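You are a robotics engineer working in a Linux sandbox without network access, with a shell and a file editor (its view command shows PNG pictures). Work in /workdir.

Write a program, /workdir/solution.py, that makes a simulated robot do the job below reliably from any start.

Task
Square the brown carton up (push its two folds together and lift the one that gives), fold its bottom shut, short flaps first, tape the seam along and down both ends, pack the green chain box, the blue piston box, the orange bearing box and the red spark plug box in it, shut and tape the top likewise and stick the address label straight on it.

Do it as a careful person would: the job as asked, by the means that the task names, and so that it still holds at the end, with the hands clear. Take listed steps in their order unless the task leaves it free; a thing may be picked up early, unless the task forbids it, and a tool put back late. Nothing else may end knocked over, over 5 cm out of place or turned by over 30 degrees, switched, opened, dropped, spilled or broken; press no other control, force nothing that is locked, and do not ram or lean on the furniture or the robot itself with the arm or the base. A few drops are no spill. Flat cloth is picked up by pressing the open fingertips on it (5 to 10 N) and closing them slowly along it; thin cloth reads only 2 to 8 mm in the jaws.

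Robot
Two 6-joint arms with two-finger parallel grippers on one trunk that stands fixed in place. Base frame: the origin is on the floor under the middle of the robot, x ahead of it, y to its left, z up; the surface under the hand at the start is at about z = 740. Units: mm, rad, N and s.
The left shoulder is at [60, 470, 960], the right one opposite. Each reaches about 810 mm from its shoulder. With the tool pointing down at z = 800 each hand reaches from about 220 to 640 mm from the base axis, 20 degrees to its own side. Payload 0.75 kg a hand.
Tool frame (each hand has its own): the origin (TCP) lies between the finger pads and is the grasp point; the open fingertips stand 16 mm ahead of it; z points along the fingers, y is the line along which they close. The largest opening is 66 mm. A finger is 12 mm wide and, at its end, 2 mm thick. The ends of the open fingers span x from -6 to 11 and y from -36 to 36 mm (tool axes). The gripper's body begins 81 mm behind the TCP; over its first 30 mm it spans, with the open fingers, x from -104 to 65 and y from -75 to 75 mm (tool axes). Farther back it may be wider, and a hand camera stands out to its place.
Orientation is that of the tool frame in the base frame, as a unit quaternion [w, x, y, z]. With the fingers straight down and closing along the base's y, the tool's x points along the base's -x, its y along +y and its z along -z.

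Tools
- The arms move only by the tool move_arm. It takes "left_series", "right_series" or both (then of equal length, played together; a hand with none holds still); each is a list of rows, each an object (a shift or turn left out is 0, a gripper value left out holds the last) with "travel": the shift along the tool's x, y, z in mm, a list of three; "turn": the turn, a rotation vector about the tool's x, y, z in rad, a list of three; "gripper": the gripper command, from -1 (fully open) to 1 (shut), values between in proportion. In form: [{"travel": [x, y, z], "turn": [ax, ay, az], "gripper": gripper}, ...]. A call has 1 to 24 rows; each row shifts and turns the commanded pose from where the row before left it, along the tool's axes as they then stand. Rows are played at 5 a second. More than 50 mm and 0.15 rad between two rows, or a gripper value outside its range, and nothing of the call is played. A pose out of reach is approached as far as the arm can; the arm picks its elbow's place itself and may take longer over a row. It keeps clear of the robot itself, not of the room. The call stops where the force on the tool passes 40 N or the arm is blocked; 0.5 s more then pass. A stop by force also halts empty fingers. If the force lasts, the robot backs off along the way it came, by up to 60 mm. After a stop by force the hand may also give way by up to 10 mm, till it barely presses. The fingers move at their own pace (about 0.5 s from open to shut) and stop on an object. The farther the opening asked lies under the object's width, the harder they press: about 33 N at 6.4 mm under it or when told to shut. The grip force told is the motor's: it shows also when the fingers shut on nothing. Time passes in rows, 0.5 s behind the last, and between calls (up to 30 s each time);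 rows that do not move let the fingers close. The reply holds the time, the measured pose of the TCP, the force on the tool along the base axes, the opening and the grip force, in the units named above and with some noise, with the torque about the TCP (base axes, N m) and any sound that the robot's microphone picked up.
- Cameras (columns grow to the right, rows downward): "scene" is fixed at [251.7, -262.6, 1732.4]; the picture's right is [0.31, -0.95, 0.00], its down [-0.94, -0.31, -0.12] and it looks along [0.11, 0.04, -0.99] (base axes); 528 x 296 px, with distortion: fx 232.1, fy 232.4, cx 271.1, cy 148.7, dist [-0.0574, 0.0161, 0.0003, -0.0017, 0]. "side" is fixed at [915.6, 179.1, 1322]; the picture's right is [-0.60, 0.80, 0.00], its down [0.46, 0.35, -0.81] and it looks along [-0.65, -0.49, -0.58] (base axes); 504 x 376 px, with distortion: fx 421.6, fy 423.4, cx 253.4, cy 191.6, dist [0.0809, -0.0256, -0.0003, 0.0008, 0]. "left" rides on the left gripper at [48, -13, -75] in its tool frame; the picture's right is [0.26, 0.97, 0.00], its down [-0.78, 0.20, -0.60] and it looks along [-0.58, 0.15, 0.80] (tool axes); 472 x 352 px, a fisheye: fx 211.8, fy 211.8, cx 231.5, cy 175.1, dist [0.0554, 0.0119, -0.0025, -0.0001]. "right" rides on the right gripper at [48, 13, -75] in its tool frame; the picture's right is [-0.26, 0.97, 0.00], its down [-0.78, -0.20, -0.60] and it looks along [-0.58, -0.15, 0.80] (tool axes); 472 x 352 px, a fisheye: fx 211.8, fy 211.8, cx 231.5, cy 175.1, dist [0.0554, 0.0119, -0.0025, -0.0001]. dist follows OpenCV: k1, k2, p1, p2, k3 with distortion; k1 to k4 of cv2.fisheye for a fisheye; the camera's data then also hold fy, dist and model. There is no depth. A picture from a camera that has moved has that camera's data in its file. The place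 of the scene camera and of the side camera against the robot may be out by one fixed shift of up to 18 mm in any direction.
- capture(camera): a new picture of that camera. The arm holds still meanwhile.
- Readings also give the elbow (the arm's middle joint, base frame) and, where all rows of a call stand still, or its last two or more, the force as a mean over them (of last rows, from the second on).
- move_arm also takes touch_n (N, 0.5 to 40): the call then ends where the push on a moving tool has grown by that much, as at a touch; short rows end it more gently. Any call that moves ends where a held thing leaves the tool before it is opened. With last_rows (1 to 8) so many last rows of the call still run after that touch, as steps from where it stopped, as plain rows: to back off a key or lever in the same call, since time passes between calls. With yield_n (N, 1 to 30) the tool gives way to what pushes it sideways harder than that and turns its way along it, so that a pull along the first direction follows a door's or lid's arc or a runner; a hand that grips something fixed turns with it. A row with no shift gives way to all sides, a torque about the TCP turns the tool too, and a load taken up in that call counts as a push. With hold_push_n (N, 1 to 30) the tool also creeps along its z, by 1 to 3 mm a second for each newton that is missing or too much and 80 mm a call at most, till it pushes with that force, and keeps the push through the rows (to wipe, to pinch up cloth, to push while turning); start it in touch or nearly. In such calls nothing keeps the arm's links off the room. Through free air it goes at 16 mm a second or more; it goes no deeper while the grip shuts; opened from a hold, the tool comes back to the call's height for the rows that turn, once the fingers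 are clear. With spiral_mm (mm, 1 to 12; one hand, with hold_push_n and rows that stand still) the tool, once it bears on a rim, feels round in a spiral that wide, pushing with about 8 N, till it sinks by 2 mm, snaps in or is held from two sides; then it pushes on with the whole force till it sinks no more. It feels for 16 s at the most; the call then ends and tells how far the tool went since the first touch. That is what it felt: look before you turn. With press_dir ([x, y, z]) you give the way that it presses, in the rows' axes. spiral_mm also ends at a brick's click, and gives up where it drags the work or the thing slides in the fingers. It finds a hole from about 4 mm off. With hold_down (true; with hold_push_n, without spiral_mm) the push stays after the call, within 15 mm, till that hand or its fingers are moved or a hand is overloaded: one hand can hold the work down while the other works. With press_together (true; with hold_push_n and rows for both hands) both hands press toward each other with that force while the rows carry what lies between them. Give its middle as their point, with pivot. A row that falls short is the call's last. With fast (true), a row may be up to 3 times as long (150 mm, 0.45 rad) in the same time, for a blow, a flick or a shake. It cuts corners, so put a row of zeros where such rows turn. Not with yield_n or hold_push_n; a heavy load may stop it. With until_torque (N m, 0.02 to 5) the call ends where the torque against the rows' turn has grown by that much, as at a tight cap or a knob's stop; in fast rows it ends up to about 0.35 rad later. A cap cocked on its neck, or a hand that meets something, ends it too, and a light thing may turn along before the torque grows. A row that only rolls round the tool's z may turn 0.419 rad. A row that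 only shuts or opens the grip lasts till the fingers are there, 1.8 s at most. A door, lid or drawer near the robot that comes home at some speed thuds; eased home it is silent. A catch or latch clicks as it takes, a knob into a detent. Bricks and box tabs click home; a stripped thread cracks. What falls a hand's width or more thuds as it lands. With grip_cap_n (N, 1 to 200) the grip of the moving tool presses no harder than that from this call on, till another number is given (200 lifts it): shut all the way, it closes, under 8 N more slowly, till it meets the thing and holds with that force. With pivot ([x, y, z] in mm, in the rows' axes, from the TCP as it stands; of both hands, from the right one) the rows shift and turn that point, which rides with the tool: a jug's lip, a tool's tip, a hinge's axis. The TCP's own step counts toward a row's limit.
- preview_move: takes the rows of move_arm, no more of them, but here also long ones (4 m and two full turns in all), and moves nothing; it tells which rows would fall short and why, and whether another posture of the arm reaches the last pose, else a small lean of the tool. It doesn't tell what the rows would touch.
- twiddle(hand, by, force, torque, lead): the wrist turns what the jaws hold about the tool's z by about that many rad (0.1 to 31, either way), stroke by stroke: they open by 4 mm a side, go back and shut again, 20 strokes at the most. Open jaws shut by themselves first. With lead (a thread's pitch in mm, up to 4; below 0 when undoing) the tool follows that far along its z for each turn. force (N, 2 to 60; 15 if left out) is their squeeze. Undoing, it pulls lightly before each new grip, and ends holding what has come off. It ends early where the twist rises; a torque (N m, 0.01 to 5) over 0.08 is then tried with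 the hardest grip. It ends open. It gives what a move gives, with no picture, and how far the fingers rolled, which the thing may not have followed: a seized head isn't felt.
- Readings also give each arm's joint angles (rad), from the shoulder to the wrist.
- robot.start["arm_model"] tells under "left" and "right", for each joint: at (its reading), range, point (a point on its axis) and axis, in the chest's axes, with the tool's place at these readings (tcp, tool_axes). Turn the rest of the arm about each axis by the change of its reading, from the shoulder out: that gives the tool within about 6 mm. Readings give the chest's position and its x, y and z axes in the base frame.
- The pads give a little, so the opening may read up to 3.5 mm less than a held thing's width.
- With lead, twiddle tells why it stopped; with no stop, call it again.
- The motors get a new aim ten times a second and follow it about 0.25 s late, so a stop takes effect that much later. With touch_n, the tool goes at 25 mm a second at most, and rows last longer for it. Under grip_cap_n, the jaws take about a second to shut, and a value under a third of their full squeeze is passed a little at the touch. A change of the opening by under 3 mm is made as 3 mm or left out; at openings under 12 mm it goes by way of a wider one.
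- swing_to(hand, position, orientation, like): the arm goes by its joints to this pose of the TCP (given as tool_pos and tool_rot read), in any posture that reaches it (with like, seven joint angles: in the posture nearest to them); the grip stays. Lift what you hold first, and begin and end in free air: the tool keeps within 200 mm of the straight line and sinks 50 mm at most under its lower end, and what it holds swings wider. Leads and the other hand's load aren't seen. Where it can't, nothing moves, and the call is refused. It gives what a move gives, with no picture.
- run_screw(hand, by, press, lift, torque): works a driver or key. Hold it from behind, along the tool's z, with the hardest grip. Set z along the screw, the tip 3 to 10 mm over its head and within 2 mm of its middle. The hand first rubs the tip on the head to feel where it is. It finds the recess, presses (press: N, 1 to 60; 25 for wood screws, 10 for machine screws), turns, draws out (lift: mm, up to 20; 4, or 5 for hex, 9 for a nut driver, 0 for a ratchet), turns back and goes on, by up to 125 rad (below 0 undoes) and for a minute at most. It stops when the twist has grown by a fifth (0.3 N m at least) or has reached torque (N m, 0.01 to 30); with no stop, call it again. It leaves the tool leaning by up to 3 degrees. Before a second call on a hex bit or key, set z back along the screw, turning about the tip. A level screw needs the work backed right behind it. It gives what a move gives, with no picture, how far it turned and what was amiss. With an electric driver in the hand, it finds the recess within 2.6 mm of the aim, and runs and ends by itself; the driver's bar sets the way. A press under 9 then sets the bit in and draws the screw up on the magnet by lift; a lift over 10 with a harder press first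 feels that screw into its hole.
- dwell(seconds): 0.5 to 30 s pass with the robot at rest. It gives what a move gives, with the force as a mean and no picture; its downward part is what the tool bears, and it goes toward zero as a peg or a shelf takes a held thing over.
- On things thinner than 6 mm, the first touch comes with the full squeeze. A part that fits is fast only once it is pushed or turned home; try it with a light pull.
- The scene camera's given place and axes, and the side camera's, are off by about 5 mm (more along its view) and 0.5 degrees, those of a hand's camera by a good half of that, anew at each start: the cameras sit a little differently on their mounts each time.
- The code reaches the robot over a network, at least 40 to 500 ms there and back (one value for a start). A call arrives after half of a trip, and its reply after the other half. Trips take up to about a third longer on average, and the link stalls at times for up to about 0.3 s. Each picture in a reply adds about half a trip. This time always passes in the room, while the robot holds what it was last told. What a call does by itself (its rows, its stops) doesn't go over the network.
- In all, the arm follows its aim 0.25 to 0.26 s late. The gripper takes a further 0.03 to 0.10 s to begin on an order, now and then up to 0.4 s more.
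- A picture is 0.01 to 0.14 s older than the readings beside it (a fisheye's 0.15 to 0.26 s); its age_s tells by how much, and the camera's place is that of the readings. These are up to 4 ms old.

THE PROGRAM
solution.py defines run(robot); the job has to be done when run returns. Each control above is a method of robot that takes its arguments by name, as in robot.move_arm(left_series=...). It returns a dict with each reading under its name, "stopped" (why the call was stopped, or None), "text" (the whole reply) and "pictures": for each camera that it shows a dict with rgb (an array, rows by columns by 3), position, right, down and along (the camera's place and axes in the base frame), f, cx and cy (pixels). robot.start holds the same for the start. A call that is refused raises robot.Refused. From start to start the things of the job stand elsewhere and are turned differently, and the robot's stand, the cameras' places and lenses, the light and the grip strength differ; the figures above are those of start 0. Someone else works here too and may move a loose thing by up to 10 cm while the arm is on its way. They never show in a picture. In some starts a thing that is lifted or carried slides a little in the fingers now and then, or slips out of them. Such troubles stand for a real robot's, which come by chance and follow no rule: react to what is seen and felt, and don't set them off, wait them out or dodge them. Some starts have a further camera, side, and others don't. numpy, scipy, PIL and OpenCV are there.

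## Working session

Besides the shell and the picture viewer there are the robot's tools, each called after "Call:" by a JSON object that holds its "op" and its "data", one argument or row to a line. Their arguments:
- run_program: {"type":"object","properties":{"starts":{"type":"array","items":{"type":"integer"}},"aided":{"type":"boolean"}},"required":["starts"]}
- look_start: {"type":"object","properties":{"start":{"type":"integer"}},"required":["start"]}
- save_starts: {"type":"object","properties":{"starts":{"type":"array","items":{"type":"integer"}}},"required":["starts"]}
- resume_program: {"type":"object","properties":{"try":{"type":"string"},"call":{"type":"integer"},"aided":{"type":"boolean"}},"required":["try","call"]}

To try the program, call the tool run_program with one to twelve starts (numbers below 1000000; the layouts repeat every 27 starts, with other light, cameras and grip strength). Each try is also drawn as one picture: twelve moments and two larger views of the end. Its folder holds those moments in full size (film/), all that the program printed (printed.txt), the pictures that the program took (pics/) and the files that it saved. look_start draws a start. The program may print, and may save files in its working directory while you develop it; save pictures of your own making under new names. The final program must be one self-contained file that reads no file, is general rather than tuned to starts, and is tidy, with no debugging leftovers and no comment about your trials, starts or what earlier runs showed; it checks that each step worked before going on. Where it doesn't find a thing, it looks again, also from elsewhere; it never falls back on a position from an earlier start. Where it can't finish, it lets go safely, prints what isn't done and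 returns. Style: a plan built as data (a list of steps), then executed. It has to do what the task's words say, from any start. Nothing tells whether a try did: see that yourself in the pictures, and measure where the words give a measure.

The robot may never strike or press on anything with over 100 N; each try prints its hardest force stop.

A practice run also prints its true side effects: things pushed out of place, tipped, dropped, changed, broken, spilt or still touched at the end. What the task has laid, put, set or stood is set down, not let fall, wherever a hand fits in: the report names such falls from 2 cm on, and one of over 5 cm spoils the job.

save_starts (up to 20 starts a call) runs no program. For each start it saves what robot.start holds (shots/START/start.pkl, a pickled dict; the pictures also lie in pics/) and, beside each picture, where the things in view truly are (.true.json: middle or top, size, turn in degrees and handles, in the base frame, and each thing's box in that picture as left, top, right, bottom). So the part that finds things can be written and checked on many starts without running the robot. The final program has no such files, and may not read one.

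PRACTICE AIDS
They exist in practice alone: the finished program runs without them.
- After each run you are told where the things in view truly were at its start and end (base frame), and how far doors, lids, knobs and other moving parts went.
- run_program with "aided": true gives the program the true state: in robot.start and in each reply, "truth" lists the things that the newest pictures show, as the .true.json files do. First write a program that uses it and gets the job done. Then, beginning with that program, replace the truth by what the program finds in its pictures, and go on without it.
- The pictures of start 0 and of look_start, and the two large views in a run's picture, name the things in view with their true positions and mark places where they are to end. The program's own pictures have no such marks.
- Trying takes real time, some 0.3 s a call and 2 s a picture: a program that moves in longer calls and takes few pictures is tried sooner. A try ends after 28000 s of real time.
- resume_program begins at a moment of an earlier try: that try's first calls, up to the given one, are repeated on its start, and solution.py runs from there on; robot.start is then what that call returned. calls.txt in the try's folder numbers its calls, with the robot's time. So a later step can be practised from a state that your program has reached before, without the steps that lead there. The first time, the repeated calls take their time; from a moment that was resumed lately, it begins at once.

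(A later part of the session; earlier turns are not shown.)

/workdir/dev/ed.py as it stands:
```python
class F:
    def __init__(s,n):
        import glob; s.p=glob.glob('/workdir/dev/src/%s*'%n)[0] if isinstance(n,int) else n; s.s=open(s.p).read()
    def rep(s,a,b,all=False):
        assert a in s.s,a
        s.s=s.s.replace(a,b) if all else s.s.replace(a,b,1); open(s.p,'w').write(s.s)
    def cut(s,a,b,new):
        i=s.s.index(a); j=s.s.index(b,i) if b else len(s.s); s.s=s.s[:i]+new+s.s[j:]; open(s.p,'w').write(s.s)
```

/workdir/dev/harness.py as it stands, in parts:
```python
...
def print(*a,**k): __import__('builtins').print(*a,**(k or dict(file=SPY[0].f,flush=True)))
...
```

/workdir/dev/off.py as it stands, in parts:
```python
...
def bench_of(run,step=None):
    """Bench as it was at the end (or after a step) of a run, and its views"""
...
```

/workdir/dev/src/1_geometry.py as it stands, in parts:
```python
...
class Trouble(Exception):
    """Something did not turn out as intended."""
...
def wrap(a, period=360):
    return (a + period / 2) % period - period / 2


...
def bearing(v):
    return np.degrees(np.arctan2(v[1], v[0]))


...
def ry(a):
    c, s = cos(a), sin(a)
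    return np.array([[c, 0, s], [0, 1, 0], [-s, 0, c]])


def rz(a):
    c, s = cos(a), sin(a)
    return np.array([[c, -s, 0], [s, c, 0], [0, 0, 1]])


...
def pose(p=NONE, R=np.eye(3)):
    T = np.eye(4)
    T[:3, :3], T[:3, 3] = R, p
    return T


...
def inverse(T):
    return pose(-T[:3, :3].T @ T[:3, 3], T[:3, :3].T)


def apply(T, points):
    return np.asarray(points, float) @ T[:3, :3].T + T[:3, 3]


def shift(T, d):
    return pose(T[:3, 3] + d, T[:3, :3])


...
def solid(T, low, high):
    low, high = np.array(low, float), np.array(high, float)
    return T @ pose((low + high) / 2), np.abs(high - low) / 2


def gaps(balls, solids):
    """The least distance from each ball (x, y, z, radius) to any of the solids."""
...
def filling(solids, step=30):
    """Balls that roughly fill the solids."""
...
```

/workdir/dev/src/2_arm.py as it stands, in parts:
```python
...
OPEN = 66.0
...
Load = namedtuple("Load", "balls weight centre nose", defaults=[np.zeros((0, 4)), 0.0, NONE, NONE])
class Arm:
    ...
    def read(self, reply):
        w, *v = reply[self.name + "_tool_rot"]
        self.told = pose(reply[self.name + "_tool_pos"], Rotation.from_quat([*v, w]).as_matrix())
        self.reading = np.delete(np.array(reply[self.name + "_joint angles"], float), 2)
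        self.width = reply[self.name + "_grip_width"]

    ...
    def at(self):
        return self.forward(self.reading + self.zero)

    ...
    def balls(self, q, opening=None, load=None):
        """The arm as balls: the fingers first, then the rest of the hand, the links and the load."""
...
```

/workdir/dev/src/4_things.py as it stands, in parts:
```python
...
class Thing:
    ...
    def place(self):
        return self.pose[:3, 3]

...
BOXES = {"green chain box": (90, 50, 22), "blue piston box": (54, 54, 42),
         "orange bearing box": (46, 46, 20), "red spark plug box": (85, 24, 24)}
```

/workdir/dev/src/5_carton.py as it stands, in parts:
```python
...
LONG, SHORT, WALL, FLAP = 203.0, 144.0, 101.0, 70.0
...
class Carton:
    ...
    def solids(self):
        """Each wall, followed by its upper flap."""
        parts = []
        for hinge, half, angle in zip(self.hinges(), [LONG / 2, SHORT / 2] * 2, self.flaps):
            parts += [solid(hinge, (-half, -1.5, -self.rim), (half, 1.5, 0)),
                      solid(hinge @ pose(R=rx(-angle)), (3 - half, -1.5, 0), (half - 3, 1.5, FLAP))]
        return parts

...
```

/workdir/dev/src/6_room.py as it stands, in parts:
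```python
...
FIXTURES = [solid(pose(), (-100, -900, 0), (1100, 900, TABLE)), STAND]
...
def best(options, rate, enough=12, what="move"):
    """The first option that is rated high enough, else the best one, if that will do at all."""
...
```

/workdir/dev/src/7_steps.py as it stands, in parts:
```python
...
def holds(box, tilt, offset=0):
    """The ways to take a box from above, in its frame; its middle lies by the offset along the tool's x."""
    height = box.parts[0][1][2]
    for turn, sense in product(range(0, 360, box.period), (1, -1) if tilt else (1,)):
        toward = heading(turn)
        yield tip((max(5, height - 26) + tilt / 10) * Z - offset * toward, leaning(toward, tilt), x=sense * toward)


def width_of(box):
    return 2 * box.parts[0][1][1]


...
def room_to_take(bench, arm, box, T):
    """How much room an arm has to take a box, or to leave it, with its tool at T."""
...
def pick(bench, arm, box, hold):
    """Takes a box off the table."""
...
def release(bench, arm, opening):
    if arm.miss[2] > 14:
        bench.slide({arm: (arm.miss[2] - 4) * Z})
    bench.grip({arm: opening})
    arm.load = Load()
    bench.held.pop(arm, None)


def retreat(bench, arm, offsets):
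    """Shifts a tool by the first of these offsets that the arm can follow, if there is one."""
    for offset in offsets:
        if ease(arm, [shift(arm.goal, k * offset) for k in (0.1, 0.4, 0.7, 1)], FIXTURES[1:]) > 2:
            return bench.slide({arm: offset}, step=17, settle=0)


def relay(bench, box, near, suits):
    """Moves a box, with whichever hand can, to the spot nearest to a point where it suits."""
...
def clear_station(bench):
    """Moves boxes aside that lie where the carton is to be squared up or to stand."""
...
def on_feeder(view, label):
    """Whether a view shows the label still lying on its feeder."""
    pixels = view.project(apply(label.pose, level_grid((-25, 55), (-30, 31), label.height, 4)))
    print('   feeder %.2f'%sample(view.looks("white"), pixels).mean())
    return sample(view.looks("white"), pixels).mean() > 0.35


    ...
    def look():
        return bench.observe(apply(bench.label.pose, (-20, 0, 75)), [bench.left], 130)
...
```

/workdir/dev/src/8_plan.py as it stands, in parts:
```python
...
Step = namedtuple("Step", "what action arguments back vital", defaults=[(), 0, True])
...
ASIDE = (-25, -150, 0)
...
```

```bash
cd /workdir; cat dev/src/4_things.py dev/src/6_room.py
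```

```text
# ---------------------------------------------------------------- the things on the table

ANYWHERE = (190, 700), (-660, 380)


@dataclass(eq=False)
class Thing:
    """A rigid thing. Its frame lies on what it stands on; parts are pairs of opposite corners."""
    name: str
    parts: list
    zones: list
    height: float
    turns: np.ndarray
    least: float
    edged: str = None
    haunt: tuple = ANYWHERE
    period: int = 0
    doubt: tuple = (10, 8)  # the shift and the turn by which the zones may mislead
    pose: np.ndarray = None
    grasp: np.ndarray = None  # the pose, in its frame, of the tool that holds it

    def solids(self, T=None):
        return [solid(self.pose if T is None else T, *part) for part in self.parts]

    def lines(self, T):
        return edges(self.solids(T)[:1], 4)

    def find(self, views, reach=None, taken=()):
        """Looks for the thing, within reach of its last place if that is given; tells whether the views show it."""
        area = [(c - reach, c + reach) for c in self.place[:2]] if reach else self.haunt
        score, T = spot(views, self.zones, self.height, *area, self.turns, taken=taken)
        self.score=score
        if score < self.least:
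            return False
        if self.edged:
            guesses = [T, self.pose] if reach and any(self.doubt) else [T]
            outlines = [Outline(views, self.edged, self.lines(G), self.solids(G) + list(taken)) for G in guesses]
            fits = [outline.fit(outline.peaks(*self.doubt)) for outline in outlines]
            T = max([(contrast, placing @ G) for (placing, contrast), G in zip(fits, guesses)], key=lambda f: f[0])[1]
        for view in views:
            view.known.clear()
        if reach and self.period:
            T = T @ pose(R=rz(self.period * round((self.turn - bearing(T[:3, 0])) / self.period)))
        self.pose = T
        return True

    @property
    def place(self):
        return self.pose[:3, 3]

    @property
    def turn(self):
        return bearing(self.pose[:3, 0])


def rim(kind, weight, x, y, gap, width):
    """Four zones round a rectangle with half sizes x and y."""
    near, far = np.array([x, y]) + gap, np.array([x, y]) + gap + width
    return [(kind, weight / 4, (near[0], far[0]), (-y, y)), (kind, weight / 4, (-far[0], -near[0]), (-y, y)),
            (kind, weight / 4, (-x, x), (near[1], far[1])), (kind, weight / 4, (-x, x), (-far[1], -near[1]))]


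def small_box(name, length, width, height):
    x, y, colour = length / 2, width / 2, name.split()[0]
    zones = [(colour, 1.5, (-x, x), (-y, y)), ("foreign", 1, (-x, x), (-y, y)), ("grey", -1, (-x, x), (-y, y)),
             *rim(colour, -2, x, y, 6, 12), *rim("foreign", -1, x, y, 1, 10)]
    period = 90 if length == width else 180
    return Thing(name, [((-x, -y, 0), (x, y, height))], zones, height, np.arange(0, period, 6), 0.6, "foreign",
                 ((190, 700), (-300, 400)), period)


class Gun(Thing):
    """The tape gun on its side: x runs from the handle to the roller."""

    def lines(self, T):
        angles = np.arange(0, 360, 8)
        hub = apply(T, [(35.3, 8.5, 58) + 32 * heading(a) for a in angles])
        points, directions = edges(self.solids(T)[:1], 4)
        return np.vstack([points, hub]), np.vstack([directions, [heading(a + 90) @ T[:3, :3].T for a in angles]])


def tape_gun():
    parts = [((-153, -28, 14), (-34, -8, 44)), ((-14, -41, 0), (85, 58, 58)), ((85, -62, 2), (153, -15, 56))]
    zones = [("red", 1, (-150, -38), (-28, -8)), ("red", -0.5, (-150, -45), (-48, -36)),
             ("red", -0.5, (-150, -45), (0, 12)), ("red", 1, (10, 60), (-16, 33)),
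             ("orange", 0.3, (72, 88), (-12, 28)), ("orange", 0.3, (15, 55), (46, 60))]
    return Gun("tape gun", parts, zones, 52, np.arange(-60, 61, 4), 0.9, "red")


def address_label():
    """The label on its feeder: x runs from the overhanging end to the far end."""
    parts = [((-57, -38, 74.9), (57, 38, 75.1)), ((-33, -60, 0), (85, 60, 74))]
    zones = [("white", 1, (-57, 57), (-38, 38)), ("white", -0.5, (-80, -60), (-38, 38)),
             ("grey", 0.35, (-28, 80), (42, 58)), ("grey", 0.35, (-28, 80), (-58, -42)),
             ("grey", 0.3, (61, 82), (-40, 40))]
    return Thing("address label", parts, zones, 75, np.arange(-60, 61, 4), 0.9, "white")


def bare_label(T, height):
    """The label by itself, thought to lie so high over a pose."""
    zones = [("white", 1, (-57, 57), (-38, 38)), *rim("white", -1, 57, 38, 2, 10)]
    return Thing("label", [], zones, height, np.arange(0, 180, 2), 0.4, period=180, pose=T)


def flat_carton():
    """x runs from the fold that stays down to the one that gives; the bottom flaps are on the -y side."""
    zones = [("ink", 0.5, (37, 43), (52, 118)), ("ink", 0.5, (37, 43), (-118, -52)),
             ("ink", 0.15, (-95, 235), (47, 53)), ("ink", 0.15, (-95, 235), (-53, -47)),
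             ("ink", 1, (62, 218), (-18, 0)), ("ink", -1, (-90, 28), (-40, 40)),
             ("ink", -0.5, (52, 230), (60, 112)), ("ink", -0.5, (52, 230), (-112, -60)),
             ("foreign", -0.5, (-95, 235), (-115, 115))]
    parts = [((-100, -120, 0), (240, 120, 11))]
    return Thing("flat carton", parts, zones, 11, np.arange(-180, 180, 3), 0.25, "shade", doubt=(0, 0))


class Poster(Thing):
    """The leaflet that leans back behind the work place; its frame is at its foot."""

    def solids(self, T=None):
        return [solid(self.pose @ pose(R=ry(18)), (0, -212, 0), (100, 212, 290))]


def poster():
    zones = [("white", 1, (0, 25), (-205, 205)), ("white", -1, (-25, 0), (-205, 205)),
             ("white", -0.3, (0, 20), (220, 260)), ("white", -0.3, (0, 20), (-260, -220))]
    return Poster("leaflet", [], zones, 4, np.arange(-24, 25, 3), 0.25, haunt=((520, 800), (-350, 100)))


def table_edge(views):
    grid = level_grid((150, 460), (-560, 240), TABLE, 3)
    foreign = np.median(from_above(views, ["foreign"], grid)["foreign"], 1)
    return grid[np.argmax(np.cumsum(foreign - 0.5)), 0, 0]


def table_spots(views, edge):
    """Places where a box may be put down, if nothing of the job lies there; trays stand to the left."""
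    grid = level_grid((max(edge + 40, 230), 620), (-340, 360), TABLE, 5)
    foreign = cv2.blur(from_above(views, ["foreign"], grid)["foreign"], (23, 23))
    return grid[::4, ::4][((grid[..., 1] < 190) | (foreign < 0.12))[::4, ::4]]


BOXES = {"green chain box": (90, 50, 22), "blue piston box": (54, 54, 42),
         "orange bearing box": (46, 46, 20), "red spark plug box": (85, 24, 24)}


# ---------------------------------------------------------------- getting about in the room

STAND = solid(pose(), (-400, -700, 0), (170, 700, 835))
FIXTURES = [solid(pose(), (-100, -900, 0), (1100, 900, TABLE)), STAND]
REACH = norm(UPPER_ARM) + FOREARM


def overlook(x, y, z, toward, tilt):
    """A tool pose whose camera looks in a level direction, the fingers tilted that way from the vertical."""
    return pose((x, y, z), axes(leaning(heading(toward), -tilt), x=-heading(toward)))


def back(T, distance):
    return shift(T, -distance * T[:3, 2])


def ease(arm, way, solids, opening=None, load=None):
    """The least room that an arm has to spare along a way, in mm. The fingers may touch things."""
    least, last = 99.0, None
    for aim in as_aims(way):
        q = arm.solve(aim.pose)
        if q is None or (last is not None and np.abs(q - last).max() > 1.7):
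            return -99.0
        reserve = REACH - norm(back(aim.pose, HAND)[:3, 3] - arm.shoulder)
        strain = np.abs(arm.yielding(q, 0, aim.push)[2, 0]) if aim.push.any() else 0
        balls = arm.balls(q, opening, load)
        room = min(gaps(balls[TIPS:], solids).min(), gaps(balls, [STAND]).min() - 10)
        least, last = min(least, reserve, 150 * arm.slack(q), room, 1000 * (0.145 - strain)), q
        if least < -20:
            break
    return least


def best(options, rate, enough=12, what="move"):
    """The first option that is rated high enough, else the best one, if that will do at all."""
    rated = []
    for option in options:
        rated.append((rate(option), option))
        if rated[-1][0] >= enough:
            return option
    rating, option = max(rated, key=lambda pair: pair[0], default=(-99, None))
    if rating < 0:
        raise Trouble("there is no room or reach to " + what)
    return option


def spaced(arm, corners):
    """Joint angles along a chain of straight legs, one for each row, slowing down at the end."""
    path = corners[:1]
    for a, b in zip(corners, corners[1:]):
        far, turn = apart(arm.forward(a), arm.forward(b))
        rows = int(max(np.abs(b - a).max() / 0.13, far / 38, turn / 0.125)) + 1
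        path += [a + (b - a) * k for k in np.arange(1, rows + 1) / rows]
    return path[:-1] + [path[-2] + (path[-1] - path[-2]) * k for k in (0.6, 0.9, 1)]


def routes(arm, q, solids):
    """Ways to the joint angles q that keep off the solids, with the arm's balls along them; short ones first."""
    def detours(start):
        T = arm.forward(start)
        home = unit((arm.shoulder - T[:3, 3]) * [1, 1, 0])
        offsets = [rise * Z + out * home for rise, out in ((60, 0), (130, 30), (165, 0), (60, 120), (220, 110))]
        vias = [arm.solve(shift(T, offset)) for offset in [*offsets, -60 * T[:3, 2]]]
        vias += [start - [0, lift, -lift / 2, 0, 0, 0] for lift in (0.3, 0.55)]
        vias = [via for via in vias if via is not None and arm.slack(via) > 0]
        return [[]] + [[via] for via in vias if np.abs(via - start).max() < 1.5]

    def length(corners):
        return sum(np.abs(b - a) @ [3, 3, 2, 1, 1, 0.5] + 0.2 for a, b in zip(corners, corners[1:]))

    rest = arm.solve(overlook(330, -330 * arm.side, 1090, 0, 0))
    plans = [[arm.aim, *out, *middle, *into, q]
             for out, middle, into in product(detours(arm.aim), ([], [rest]), detours(q))]
    room, tight = np.minimum(gaps(arm.balls(arm.aim), solids), gaps(arm.balls(q), solids)), []
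    for corners in sorted(plans, key=length):
        path = spaced(arm, corners)
        balls = np.array([arm.balls(step) for step in path])
        least = gaps(balls, solids).min(0)
        if (least >= np.minimum(room, 28) - 3).all():
            yield path, balls
        elif (least >= np.minimum(room, 8) - 8).all():
            tight.append((max((np.minimum(room, 14) - least).max(), 5), path, balls))
    yield from (way[1:] for way in sorted(tight, key=lambda way: way[0]))


def timed(found, waits):
    """The arms' routes brought to one length, each after its wait."""
    length = max(waits[arm] + len(path) for arm, (path, _) in found.items())
    rows = {arm: (np.arange(length) - waits[arm]).clip(0, len(path) - 1) for arm, (path, _) in found.items()}
    return {arm: ([path[i] for i in rows[arm]], balls[rows[arm]]) for arm, (path, balls) in found.items()}


def passage(rig, goals, solids):
    """Paths for the arms to their goals that keep off the solids and off each other; None if there are none."""
    ends = [[arm.balls(q) for q in (arm.aim, goals.get(arm, arm.aim))] for arm in rig.arms]
    margin = min(clearance(ends[0][0], ends[1][0]), max(clearance(ends[0][1], ends[1][1]), 8), 28) - 3
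    makers = [routes(arm, goals[arm], solids) if arm in goals else iter([([arm.aim], arm.balls(arm.aim)[None])])
              for arm in rig.arms]
    known, tried = [[], []], set()
    for count in (1, 2, 5, 14):
        for found, maker in zip(known, makers):
            found += islice(maker, count - len(found))
        for i, j in sorted(set(product(*(range(len(found)) for found in known))) - tried, key=sum):
            tried.add((i, j))
            found = {rig.left: known[0][i], rig.right: known[1][j]}
            for first in [None, *(rig.arms if len(goals) > 1 else ())]:
                waits = {arm: len(found[first][0]) if first and arm is not first else 0 for arm in rig.arms}
                both = timed(found, waits)
                if all(clearance(a, b) >= margin for a, b in zip(both[rig.left][1], both[rig.right][1])):
                    return {arm: [(q, NONE) for q in both[arm][0][1:]] for arm in goals}
    return None


def viewpoints(arm, point, distance, toward=None):
    """Tool poses from which the hand's camera sees a point well, the handiest first."""
    home = bearing(arm.shoulder - point) if toward is None else toward
    options = []
    for tilt, swing, roll in product((15, 28, 40, 52), (0, -35, 35), range(0, 360, 45)):
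        R = axes(leaning(heading(home + swing), tilt), x=heading(home + roll))
        T = pose(point - R @ [-20, 0, distance], R)
        q = arm.solve(T)
        if q is not None:
            options.append((abs(tilt - 28) / 10 + abs(swing) / 35 + np.abs(q - arm.aim)[3:].sum(), T))
    return [T for _, T in sorted(options, key=lambda option: option[0])]


SURVEY = [((380, 300, 1000, 0, -20), (380, -420, 1010, 0, -20)),
          ((400, 130, 980, 50, -15), (420, -300, 980, -60, -15)),
          ((320, 20, 980, -55, 0), (330, -450, 960, 20, 15)),
          ((300, 150, 990, -20, -15), (300, -230, 990, 20, -15)),
          ((350, 330, 970, -70, 10), (320, -60, 970, 55, 0)),
          ((460, 200, 990, -130, -5), (460, -220, 990, 130, -5))]


class Bench:
    """The robot, and what it knows of the things on the table."""

    def __init__(self, robot):
        self.rig = Rig(robot)
        self.left, self.right = self.arms = self.rig.arms
        self.move, self.slide, self.grip = self.rig.move, self.rig.slide, self.rig.grip
        self.gun, self.label, self.flat, self.leaflet = tape_gun(), address_label(), flat_carton(), poster()
        self.boxes = {name: small_box(name, *size) for name, size in BOXES.items()}
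        self.loose = [self.gun, self.label, self.flat, *self.boxes.values()]
        self.carton = self.edge = self.spots = self.station = self.gun_place = None
        self.coming = None  # the carton as the present step is to leave it
        self.held = {}
        self.fallen = None  # a box that may have come to stand on its edge
        self.retry = 0  # how often the present step has failed before

    def things(self, *but):
        """The solids of the things that lie on the table."""
        things = [t for t in (*self.loose, self.leaflet) if t.pose is not None and t not in (*but, *self.held.values())]
        return [part for thing in things for part in thing.solids()]

    def solids(self, *but):
        carton = self.carton.solids() if self.carton and self.carton not in but else []
        return FIXTURES + self.things(*but) + carton

    def travel(self, poses, opening=None):
        """Brings the tools to these poses through free air."""
        goals = {arm: arm.solve(as_aims(T)[0].pose) for arm, T in poses.items()}
        if any(q is None for q in goals.values()):
            raise Trouble("a pose is out of reach")
        grips = {arm: opening for arm in poses if opening is not None and arm not in self.held}
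        for arm in grips:
            arm.opening = opening
        for arm, other in (self.arms, self.arms[::-1]):
            if other not in goals and other not in self.busy and clearance(
                    arm.balls(goals[arm]), other.balls(other.aim)) < 60:
                goals[other] = other.solve(self.resting(other))
        paths = passage(self.rig, goals, self.solids())
        if paths is None:
            raise Trouble("there is no free way for the arm")
        self.rig.play(paths, grips)
        for arm in paths:
            far, turn = apart(arm.at, arm.goal)
            if arm.lost or far > 15 or turn > 0.035:
                self.rig.anchor(arm)
            elif not arm.load.weight:
                arm.learn()

    @property
    def busy(self):
        """The arms that hold something, or press on something."""
        return [arm for arm in self.arms if arm in self.held or arm.push.any()]

    def resting(self, arm):
        return overlook(320, -330 * arm.side, 1040, 0, 0)

    def rest(self, *arms):
        self.travel({arm: self.resting(arm) for arm in arms}, OPEN)

    def observe(self, point, arms, distance=170, toward=None):
        """Pictures of a point, one from each of these hands."""
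        poses, solids = {}, self.solids()
        for arm in arms:
            other = self.rig.other(arm)
            busy = other in poses or other in self.busy
            beside = other.balls(other.solve(poses[other]) if other in poses else other.aim)

            def rate(T):
                room = min(ease(arm, T, solids, OPEN), gaps(arm.balls(arm.solve(T), OPEN), solids).min() - 15)
                return min(room, clearance(arm.balls(arm.solve(T), OPEN), beside) - 25) if busy else room
            options = (T for far in (0, 70, 150) for T in viewpoints(arm, point, distance + far, toward))
            poses[arm] = best(options, rate, what="look")
        self.travel(poses, OPEN)
        return [self.rig.look(arm) for arm in arms]

    def sweep(self, rise=0):
        """Pictures of the whole table."""
        views = []
        for pair in SURVEY:
            self.travel({arm: shift(overlook(*entry), rise * Z) for arm, entry in zip(self.arms, pair)}, OPEN)
            views += [self.rig.look(arm) for arm in self.arms]
        return views

    def taken(self, thing):
        """The solids of the other things, where this one cannot be."""
        return self.solids(thing, self.flat)[len(FIXTURES):]

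    def look_round(self, point):
        """Pictures of a point from two sides."""
        arm = min(self.arms, key=lambda a: norm(a.shoulder - point))
        home = bearing(arm.shoulder - point)
        return [view for turn in (-50, 50) for view in self.observe(point, [arm], 230, home + turn)]

    def search(self, thing):
        """Finds a thing that is not where it was: near there, else all over the table."""
        if not thing.find(self.look_round(thing.place), 170, self.taken(thing)):
            if not thing.find(self.sweep(40), taken=self.taken(thing)):
                raise Trouble("the %s is not to be seen" % thing.name)

    def confirm(self, thing, views):
        """Finds a thing and the boxes round it anew in fresh pictures; tells whether they lie where they did."""
        places = {t: t.place for t in self.loose if t not in self.held.values() and (
            t is thing or t.name in self.boxes and norm(t.place - thing.place) < 150)}
        for box in places:
            if box is not thing:
                box.find(views, 70, self.taken(box))
        if not thing.find(views, 15, self.taken(thing)):
            self.search(thing)
            return False
        return all(norm(t.place - place) < 12 for t, place in places.items())

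    def locate(self, *guesses):
        """Looks at the carton, and fits its place and shape to the pictures. The first guess is the likeliest."""
        self.carton = guesses[0]
        for distance in (205, 280, 205):
            middle = np.mean([hinge[:3, 3] for hinge in self.carton.hinges()], 0)
            views = self.observe(middle + 12 * Z, self.arms[::-1], distance)
            placing = self.carton.pose @ inverse(guesses[0].pose)
            fit = likeliest(views, [replace(guess, pose=placing @ guess.pose) for guess in guesses])
            if fit.clarity > CLEAR:
                near, self.carton = apart(fit.carton.pose, self.carton.pose)[0] < 45, fit.carton
                if near:
                    return views
        raise Trouble("the carton is not to be seen as it should be")

    def check_carton(self, arm):
        """Glances at the carton from where the hand is, and looks for it anew if it is not in its place."""
        fit = settled([self.rig.look(arm)], self.carton)
        print('   glance %.3f'%fit.clarity,apart(fit.carton.pose,self.carton.pose))
        if fit.clarity < CLEAR * 0.7:
            self.locate(self.carton)
```

```bash
cd /workdir; sed -n 505,625p dev/src/7_steps.py; cat runs/096_start217/printed.txt | cut -c1-200 | head -40; cat runs/096_start214/printed.txt | cut -c1-200 | head -30; ls runs | tail -50 | tr '\n' ' '
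```

```text
            [(105, -12, 76, -6, 0), (105, -29, 74, -6, 0)]]
CUTTING = [[(110, -30, 55, -5, 0), (116, -32, 35, -4, 0), (130, -32, 25, 0, 0)],
           [(170, -20, 25, 0, 0), (185, 70, 20, 0, 0)]]
SKEW = -3.5  # the roller meets the near end with its edge on the holding hand's side, so as not to turn the carton


def take_gun(bench):
    """Lifts the gun in a light grip, so that it swings nose down until its handle rests on the palm."""
    arm, gun = bench.right, bench.gun

    def room(grasp):
        return ease(arm, [back(gun.pose @ grasp, distance) for distance in (280, 130, 0)], FIXTURES, OPEN)
    grasps = [GUN_GRASP @ pose(R=rz(twist)) for twist in (0, -4, 4, -8, 8, -12, 12)]
    grasp = approach(bench, arm, gun, lambda: best(grasps, room, 7, "take the tape gun"), 130)
    T = gun.pose @ grasp
    bench.move({arm: [back(T, 50), T]}, step=14)
    bench.grip({arm: 0}, grip_cap_n=12)
    require(17 < arm.width < 26, "the hand did not get the tape gun")
    bench.gun_place = gun.pose if bench.gun_place is None else bench.gun_place
    held = inverse(GUN_HANGING)
    bench.held[arm] = gun
    arm.load = Load(filling(gun.solids(held)), 3.5, apply(held, (20, -5, 29)), apply(held, ROLLER))
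    bench.slide({arm: 280 * Z}, step=15, settle=3)
    bench.grip({arm: 0}, grip_cap_n=200)
    require(17 < arm.width < 26, "the tape gun slipped out of the hand")


def rolling(arm, carton, rows):
    """The aims of the hand that holds the gun, for rows of the roller's course."""
    aims = []
    for x, z, slope, along, upward in rows:
        R = axes(carton.across, x=-Z * cos(slope) - carton.along * sin(slope)) @ GUN_HANGING[:3, :3]
        T = pose(carton.point(x, 0, z) - R @ arm.load.nose, R)
        cramped = max(0, 5 - gaps(moved(T, PALM), [STAND]).min())
        aims.append(Aim(shift(T, cramped * Z), along * carton.along + upward * Z))
    return aims


def roll_pressing(bench, track, leg):
    """Rolls a leg of the seam; again lower if the hand sinks or no tape is heard, as the roller then sits too high."""
    arm, sounds = bench.right, bench.rig.sounds
    for tries, rows in enumerate((leg[-1:], leg, leg, leg, leg)):
        sounds.clear()
        bench.move({arm: rolling(arm, track, rows)}, step=8)
        silent = len(leg) > 1 and tries < 2 and "rip" not in sounds
        if arm.miss[2] > -3.5 and not silent:
            return
        arm.load = arm.load._replace(nose=arm.load.nose + max(3, -arm.miss[2]) * arm.at[2, :3])
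    raise Trouble("the roller does not come to press on the seam")


def seam_in(view, carton):
    """The shut carton, shifted and turned onto the seam that a view from its end shows, bare or under tape."""
    poses = [carton.pose @ pose(y * Y, rz(turn)) for y, turn in product(np.arange(-16, 17), np.arange(-9, 9.5, 0.5))]

    def along(kind, y):
        line = [(x, y, carton.rim + 6) for x in range(-70, 96, 5)]
        return sample(view.looks(kind), view.project(np.array([apply(T, line) for T in poses]))).mean(1)
    band = along("orange", -21) + along("orange", 21) - along("orange", -27) - along("orange", 27)
    return replace(carton, pose=poses[(along("crack", 0) + band / 2).argmax()])


def steer(bench):
    """The left hand's camera sees the seam and the roller: returns the track that brings the one over the other."""
    view, arm = bench.rig.look(bench.left), bench.right
    if apply(inverse(bench.carton.pose) @ arm.at, arm.load.nose)[0] < -75:
        bench.carton = seam_in(view, bench.carton)
    carton = bench.carton
    x, y, z = apply(inverse(carton.pose) @ arm.at, arm.load.nose)
    sides = np.arange(-70, 71)
    grid = apply(carton.pose, [[(x, side, z + rise) for side in sides] for rise in range(-4, 24, 2)])
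    band = np.r_[-np.ones(12), np.ones(47), -np.ones(12)] / 47
    scores = np.convolve(sample(view.looks("orange"), view.project(grid)).mean(0), band, "same")
    print('      steer x%.0f z%.0f model %.0f seen %.0f k%.2f seam'%(x,z-carton.rim,y,sides[scores.argmax()],scores.max()),carton.pose[:2,3].round(1),round(bearing(carton.along),1))
    require(scores.max() > 0.25, "the tape gun's roller is not to be seen")
    return replace(carton, pose=shift(carton.pose, (y - sides[scores.argmax()]) * carton.across))


def roll_down(bench, track):
    """Rolls round the near corner and down that end; again lower and aside if the tape is not heard to unreel."""
    arm, sounds = bench.right, bench.rig.sounds
    askew = np.degrees(apply(inverse(bench.carton.pose), track.pose[:3, 3])[1] / norm(arm.load.nose))
    for side, drop in ((0, 0), (0, 10), (10, 6), (-10, 6)):
        course = replace(track, pose=track.pose @ about((105, 0, 0), rz(SKEW - askew)) @ pose((0, side, -drop)))
        for leg in NEAR_END if drop else NEAR_CORNER + NEAR_END:
            sounds.clear()
            bench.move({arm: rolling(arm, course, leg)}, step=8)
        if "rip" in sounds:
            break
    for leg in CUTTING:
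        bench.move({arm: rolling(arm, course, leg)}, step=12)


def tape_seam(bench):
    """Runs the tape up the far end, along the seam and down the near end, while the left hand holds the carton."""
    left, right = bench.arms
    carton, sounds = bench.carton, bench.rig.sounds

    def on_seam(x, z, force=0):
        return Aim(tip(carton.point(x, 0, z), leaning(carton.along, 42), x=carton.along), -force * Z)

    def aside(toward):
        return [Aim(tip(carton.point(-30, y, z), leaning(toward, 50), x=-toward), -force * Z)
                for y, z, force in ((-80, 50, 0), (-50, 30, 0), (-50, 6, 0), (-50, 6, 18))]
    pressing = best([aside(rz(swing) @ -carton.across) for swing in (25, 32, 39, 46, 53)],
                    lambda way: ease(left, way, FIXTURES), what="hold the carton")
    bench.travel({left: on_seam(70, 90)}, OPEN)
    bench.move({left: [on_seam(70, 50), on_seam(70, 25, 10)]}, step=10, settle=0)
    bench.move({left: on_seam(70, 8, 18)}, {left: 50}, step=6)
    require(left.miss[2] < 12, "the long flaps did not go down")
    bench.carton = carton = carton.folded(90, 90)
    bench.travel({right: rolling(right, carton, HOVER)})
    bench.move({right: rolling(right, steer(bench), HOVER)})
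    track = steer(bench)
    sounds.clear()
    for leg in FAR_END:
        bench.move({right: rolling(right, track, leg)}, step=8)
    require("rip" in sounds, "the tape did not take on the far end")
    bench.move({right: rolling(right, track, FAR_CORNER)}, step=8)
    track = steer(bench)
    for i in range(len(SEAM)):
Could not pack the blue piston box: the hand did not get the blue piston box by its sides.
Could not fold the top short flaps: a move ended early (stopped in row 21 (right hand): the force on the tool passed its limit at 40 N (the readings are from after the stop); the commanded pose is now
Could not fold the top short flaps: a move ended early (stopped in row 21 (right hand): the force on the tool passed its limit at 40 N (the readings are from after the stop); the commanded pose is now
Could not fold the top short flaps: a move ended early (stopped in row 21 (right hand): the force on the tool passed its limit at 40 N (the readings are from after the stop); the commanded pose is now
Could not fold the top short flaps: a move ended early (stopped in row 21 (right hand): the force on the tool passed its limit at 40 N (the readings are from after the stop); the commanded pose is now
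Not done: fold the top short flaps; fold the top long flaps; have the carton in place to tape its top; take the tape gun for the top; tape the top seam; put the tape gun back after the top; inspect th
Could not pack the green chain box: there is no place for the green chain box.
Could not pack the green chain box: there is no place for the green chain box.
Could not pack the green chain box: there is no place for the green chain box.
Could not pack the green chain box: there is no place for the green chain box.
Not done: pack the green chain box; pack the red spark plug box; push the carton back; set the carton at the work place to shut its top; spread the top long flaps; fold the top short flaps; fold the t
086_start115 086_start118 086_start125 086_start128 086_start129 086_start130 086_start132 086_start134 087_start104 088_start104 089_start132 090_start104 091_start135 091_start137 091_start138 091_start140 091_start143 091_start144 091_start146 091_start147 091_start148 091_start149 091_start150 091_start151 092_start147 093_start200 093_start201 093_start202 093_start203 093_start204 093_start205 093_start206 093_start207 093_start208 093_start209 093_start210 093_start211 094_start140 094_start203 095_start147 096_start212 096_start213 096_start214 096_start215 096_start216 096_start217 096_start218 096_start219 096_start220 096_start221 
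```

```bash
cd /workdir; cp -r dev/src /tmp/src_v2; cat > /tmp/fix.py <<'E'
import sys; sys.path.insert(0,'/workdir/dev')
from ed import F
f=F(7)
f.rep('''    if on_feeder(bench.rig.look(arm), label):
        release(bench, arm, OPEN)
        raise Trouble("the hand did not get the label")
''','''    for step in (20 * Z + 90 * inward, None):
        if not on_feeder(bench.rig.look(arm), label):
            return
        if step is not None:
            retreat(bench, arm, [step, step * 0.6])
    release(bench, arm, OPEN)
    raise Trouble("the hand did not get the label")
''')
f.rep('''    for step in (20 * Z + 90 * inward, None):
        if not on_feeder(bench.rig.look(arm), label):
            return
        if step is not None:
            retreat(bench, arm, [step, step * 0.6])
    release(bench, arm, OPEN)
    raise Trouble("the hand did not get the label")
''','''    if not on_feeder(bench.rig.look(arm), label):
        return
    retreat(bench, arm, [20 * Z + far * inward for far in (90, 60)])  # the label in the hand may hide the feeder
    if on_feeder(bench.rig.look(arm), label):
        release(bench, arm, OPEN)
        raise Trouble("the hand did not get the label")
''')
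f.rep('''            bench.fallen = thing if thing.name in BOXES else None
''','''            bench.fallen = thing if thing.name in BOXES else None
            if thing is bench.gun:
                thing.turns = np.arange(-180, 180, 4)
''')
f.rep('''    zones += [bench.flat.solids(T)[0] for T in course]
''','''    zones += [bench.flat.solids(T)[0] for T in course]
    if not bench.retry:
        zones.append(solid(shift(bench.station, ASIDE), (-LONG, -SHORT, -50), (LONG, SHORT, 99)))
''')
f.rep('''def level(T):''','''ASIDE = (-25, -150, 0)  # where the carton stands for packing, from the station


def level(T):''')
f.rep('''    if not any(abs(arm.width - size) < 5 for size in BOXES[box.name] if size > width_of(box) - 20):
        bench.fallen = box
''','''    if not -7 < arm.width - width_of(box) < 5:
        bench.fallen = box
        if box.height > width_of(box) / 2 and abs(arm.width - box.height) < 5:
            bench.tipped = box, arm.at[:3, 1]
''')
f.rep('''def refind_carton(bench):''','''def set_upright(bench):
    """Takes a thick box that was felt to lie on its side in a tilted hand, and sets it down tilted the other way."""
    if bench.tipped is None:
        return
    (box, upright), bench.tipped = bench.tipped, None
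    length, _, height = BOXES[box.name]

    def righted(hold):
        lean = rz(bearing(-hold[:3, 2]))
        return pose(height / 2 * Z, lean @ ry(-90) @ lean.T) @ shift(hold, -length / 2 * Z)

    def room(arm, hold):
        return min(room_to_take(bench, arm, box, box.pose @ hold),
                   gaps(arm.balls(arm.aim, OPEN, Load()), FIXTURES[:1]).min() + 99)
    options = [(arm, shift(hold, 6 * Z)) for tilt in (45, 52, 38) for arm in bench.arms for hold in holds(box, tilt, -5)
               if abs((box.pose @ hold)[:3, 2] @ upright) > 0.5]
    arm, hold = best(options, lambda option: room(*option), what="set the %s upright" % box.name)
    pick(bench, arm, box, lambda: hold)
    box.grasp = righted(box.grasp)
    relay(bench, box, box.place, lambda T: True)


def refind_carton(bench):''')
F(8).rep('ASIDE = (-25, -150, 0)\n','')
F(8).rep('''lay_flat)]''','''lay_flat),
            Step("set a tipped box upright", set_upright)]''')
F(6).rep('''        self.retry = 0''','''        self.tipped = None  # a box that was felt to lie on its side, and the direction of its upright axis
        self.retry = 0''')
E
python /tmp/fix.py; grep -n "def leaning" -A4 dev/src/1*; grep -n "def tip" -A5 dev/src/*; grep -n "def ry" -A3 dev/src/1*; ls -d runs/*start{25,52,79,106,133} 2>/dev/null; ls runs/091_start135
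```

```text
130:def leaning(toward, tilt):
131-    """Where the fingers point when the hand leans from the vertical toward a level direction."""
132-    return -toward * sin(tilt) - Z * cos(tilt)
133-
134-
dev/src/1_geometry.py:135:def tip(point, z, x=None, y=None):
dev/src/1_geometry.py-136-    """The tool pose that has the fingertips at a point."""
dev/src/1_geometry.py-137-    R = axes(z, x, y)
dev/src/1_geometry.py-138-    return pose(np.asarray(point, float) - 16 * R[:, 2], R)
dev/src/1_geometry.py-139-
dev/src/1_geometry.py-140-
71:def ry(a):
72-    c, s = cos(a), sin(a)
73-    return np.array([[c, 0, s], [0, 1, 0], [-s, 0, c]])
74-
runs/080_start106
calls.txt
dump.pkl
film
film.png
keys.pkl
log.txt
pics
printed.txt
snaps.pkl
solution.py
```

```bash
cd /workdir; cat > /tmp/fix2.py <<'E'
import sys; sys.path.insert(0,'/workdir/dev')
from ed import F
f=F(7)
f.rep('if not -7 < arm.width - width_of(box) < 5:','if abs(arm.width - width_of(box)) > 5:')
f.cut('''
    def righted(hold):''','''    relay(bench, box, box.place, lambda T: True)


def refind''','''    options = [(arm, shift(hold, 6 * Z)) for tilt in (45, 52, 38) for arm in bench.arms for hold in holds(box, tilt, -4)
               if abs((box.pose @ hold)[:3, 2] @ upright) > 0.5]
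    arm, hold = best(options, lambda option: room_to_take(bench, option[0], box, box.pose @ option[1]),
                     what="set the %s upright" % box.name)
    pick(bench, arm, box, lambda: hold)
    lean = rz(bearing(-hold[:3, 2]))
    box.grasp = pose(height / 2 * Z, lean @ ry(-90) @ lean.T) @ shift(box.grasp, -length / 2 * Z)
    arm.load = Load(filling(box.solids(inverse(box.grasp)), 14))
''')
E
python /tmp/fix2.py
cat > /tmp/tu.py <<'E'
import sys; sys.path.insert(0,'/workdir/dev')
exec(open('/workdir/dev/off.py').read())
run=sys.argv[1]
b=bench_of(run,'pack the orange'); b.tipped=None
box=b.boxes['blue piston box']; arm=b.right
opts=list(holds(box,0,-3)); 
rates=[room_to_take(b,arm,box,box.pose@h) for h in opts]
near=[abs(wrap(bearing((box.pose@h)[:3,0])-bearing(arm.shoulder-box.place))) for h in opts]
h=max(zip(rates,opts,near),key=lambda o:min(o[0],12)-o[2]/100)[1]
b.tipped=box,(box.pose@h)[:3,1]
def pick(bench,arm,box,hold):
    g=hold(); bench.held[arm]=box; box.grasp=g; print(run,'pick',arm.name,box.place.round(),'tilt',round(np.degrees(np.arccos(-g[2,2]))),'room',round(room_to_take(bench,arm,box,box.pose@g)))
class Done(Exception): pass
def travel(p,o=None):
    (a,T),=p.items(); print('   place',T[:3,3].round(),'tilt',round(np.degrees(np.arccos(-T[2,2]))),'grasp',box.grasp[:3,3].round(),'tips',apply(box.grasp,16*Z).round(),'%.1fs'%(time.time()-t0)); raise Done
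b.travel=travel; t0=time.time()
try: set_upright(b)
except Done: pass
except Trouble as e: print(run,'TROUBLE',e)
E
cat > /tmp/tc.py <<'E'
import sys; sys.path.insert(0,'/workdir/dev')
exec(open('/workdir/dev/off.py').read())
run=sys.argv[1]
b=bench_of(run,'find the things'); b.retry=0
if len(sys.argv)>2:
    print({k:v.place.round() for k,v in b.boxes.items()})
class Done(Exception): pass
orig=relay
def pick(bench,arm,box,hold):
    bench.held[arm]=box; box.grasp=hold()
def travel(p,o=None):
    (a,T),=p.items(); box=b.held.pop(a); old=box.place; box.pose=level(shift(T,-45*Z)@inverse(box.grasp)); print(run,box.name,old[:2].round(),'->',box.place[:2].round(),'%.1fs'%(time.time()-t0)); raise Done
def relay(*a):
    try: orig(*a)
    except Done: pass
b.travel=travel; t0=time.time()
try: clear_station(b); print(run,'ok')
except Trouble as e: print(run,'TROUBLE',e)
E
nproc; (for r in 091_start135 091_start137 091_start138 091_start140 091_start143 091_start144 091_start146; do timeout 40 dev/py /tmp/tu.py $r 2>&1 | tail -3 & done; timeout 40 dev/py /tmp/tc.py 080_start106 x 2>&1 | tail -6 & wait)
```

```text
2
091_start143 pick left [492. 232. 740.] tilt 45 room 33
   place [494. 190. 821.] tilt 45 grasp [11. -0. 36.] tips [-0.  0. 25.] 0.1s
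091_start135 TROUBLE there is no room or reach to set the blue piston box upright
091_start138 pick left [445. 260. 740.] tilt 45 room 44
   place [395. 210. 821.] tilt 45 grasp [11. -0. 36.] tips [-0.  0. 25.] 0.1s
091_start144 pick left [334. 123. 740.] tilt 45 room 16
   place [336. 129. 821.] tilt 45 grasp [ -0. -11.  36.] tips [ 0.  0. 25.] 0.2s
091_start146 pick left [459. 118. 740.] tilt 45 room 29
   place [472. 130. 821.] tilt 45 grasp [ -0. -11.  36.] tips [ 0.  0. 25.] 0.3s
091_start137 TROUBLE there is no room or reach to set the blue piston box upright
091_start140 pick left [349. 119. 740.] tilt 38 room 22
   place [348. 131. 820.] tilt 52 grasp [ -0. -11.  35.] tips [ 0.  1. 25.] 0.2s
```

```bash
cd /workdir; export PYTHONUNBUFFERED=1; (timeout 45 dev/py /tmp/tc.py 080_start106 x 2>&1 | tail -6) & (timeout 45 dev/py /tmp/tc.py 091_start140 x 2>&1 | tail -6) & wait
```

```text
{'green chain box': array([529., -22., 740.]), 'blue piston box': array([344.,  46., 740.]), 'orange bearing box': array([414., 181., 740.]), 'red spark plug box': array([256., 148., 740.])}
091_start140 blue piston box [344.  46.] -> [350. 120.] 17.8s
091_start140 ok
{'green chain box': array([266.,  -3., 740.]), 'blue piston box': array([412.,   1., 740.]), 'orange bearing box': array([368., 115., 740.]), 'red spark plug box': array([240.,  91., 740.])}
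080_start106 orange bearing box [368. 115.] -> [330. 180.] 4.0s
```

```bash
cd /workdir; export PYTHONUNBUFFERED=1; dev/build final; awk 'length>120' solution.py; (timeout 110 dev/py /tmp/tc.py 080_start106 x 2>&1 | tail -6) & (for r in 091_start135 091_start137 091_start138 091_start143 091_start144 091_start146 091_start147 091_start148; do timeout 40 dev/py /tmp/tc.py $r 2>&1 | tail -4; [ $SECONDS -gt 75 ] && break; done) & wait
```

```text
2365 solution.py
091_start135 red spark plug box [346.  84.] -> [310. 140.] 4.0s
091_start135 orange bearing box [403.  -2.] -> [410.  60.] 31.1s
091_start135 green chain box [246. -29.] -> [250.  40.] 32.5s
{'green chain box': array([266.,  -3., 740.]), 'blue piston box': array([412.,   1., 740.]), 'orange bearing box': array([368., 115., 740.]), 'red spark plug box': array([240.,  91., 740.])}
080_start106 orange bearing box [368. 115.] -> [330. 180.] 5.5s
080_start106 blue piston box [412.   1.] -> [410. 100.] 62.7s
080_start106 green chain box [266.  -3.] -> [230. 180.] 77.0s
080_start106 ok
```

```bash
cd /workdir; cp solution.py /tmp/final_v3.py; diff /tmp/final_v2.py solution.py | head -90; python -m pyflakes solution.py
```

```text
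1174a1175
>         self.tipped = None  # a box that was felt to lie on its side, and the direction of its upright axis
1294a1296,1298
> ASIDE = (-25, -150, 0)  # where the carton stands for packing, from the station
> 
> 
1378c1382
<     if not any(abs(arm.width - size) < 5 for size in BOXES[box.name] if size > width_of(box) - 20):
---
>     if abs(arm.width - width_of(box)) > 5:
1379a1384,1385
>         if box.height > width_of(box) / 2 and abs(arm.width - box.height) < 5:
>             bench.tipped = box, arm.at[:3, 1]
1457a1464,1465
>     if not bench.retry:
>         zones.append(solid(shift(bench.station, ASIDE), (-LONG, -SHORT, -50), (LONG, SHORT, 99)))
2135a2144,2146
>     if not on_feeder(bench.rig.look(arm), label):
>         return
>     retreat(bench, arm, [20 * Z + far * inward for far in (90, 60)])  # the label in the hand may hide the feeder
2198a2210,2211
>             if thing is bench.gun:
>                 thing.turns = np.arange(-180, 180, 4)
2244a2258,2274
> def set_upright(bench):
>     """Takes a thick box that was felt to lie on its side in a tilted hand, and sets it down tilted the other way."""
>     if bench.tipped is None:
>         return
>     (box, upright), bench.tipped = bench.tipped, None
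>     length, _, height = BOXES[box.name]
>     options = [(arm, shift(hold, 6 * Z)) for tilt in (45, 52, 38) for arm in bench.arms for hold in holds(box, tilt, -4)
>                if abs((box.pose @ hold)[:3, 2] @ upright) > 0.5]
>     arm, hold = best(options, lambda option: room_to_take(bench, option[0], box, box.pose @ option[1]),
>                      what="set the %s upright" % box.name)
>     pick(bench, arm, box, lambda: hold)
>     lean = rz(bearing(-hold[:3, 2]))
>     box.grasp = pose(height / 2 * Z, lean @ ry(-90) @ lean.T) @ shift(box.grasp, -length / 2 * Z)
>     arm.load = Load(filling(box.solids(inverse(box.grasp)), 14))
>     relay(bench, box, box.place, lambda T: True)
> 
> 
2258d2287
< ASIDE = (-25, -150, 0)
2299c2328,2329
<             Step("lay a fallen box flat", lay_flat)]
---
>             Step("lay a fallen box flat", lay_flat),
>             Step("set a tipped box upright", set_upright)]
python3.13: No module named pyflakes
```

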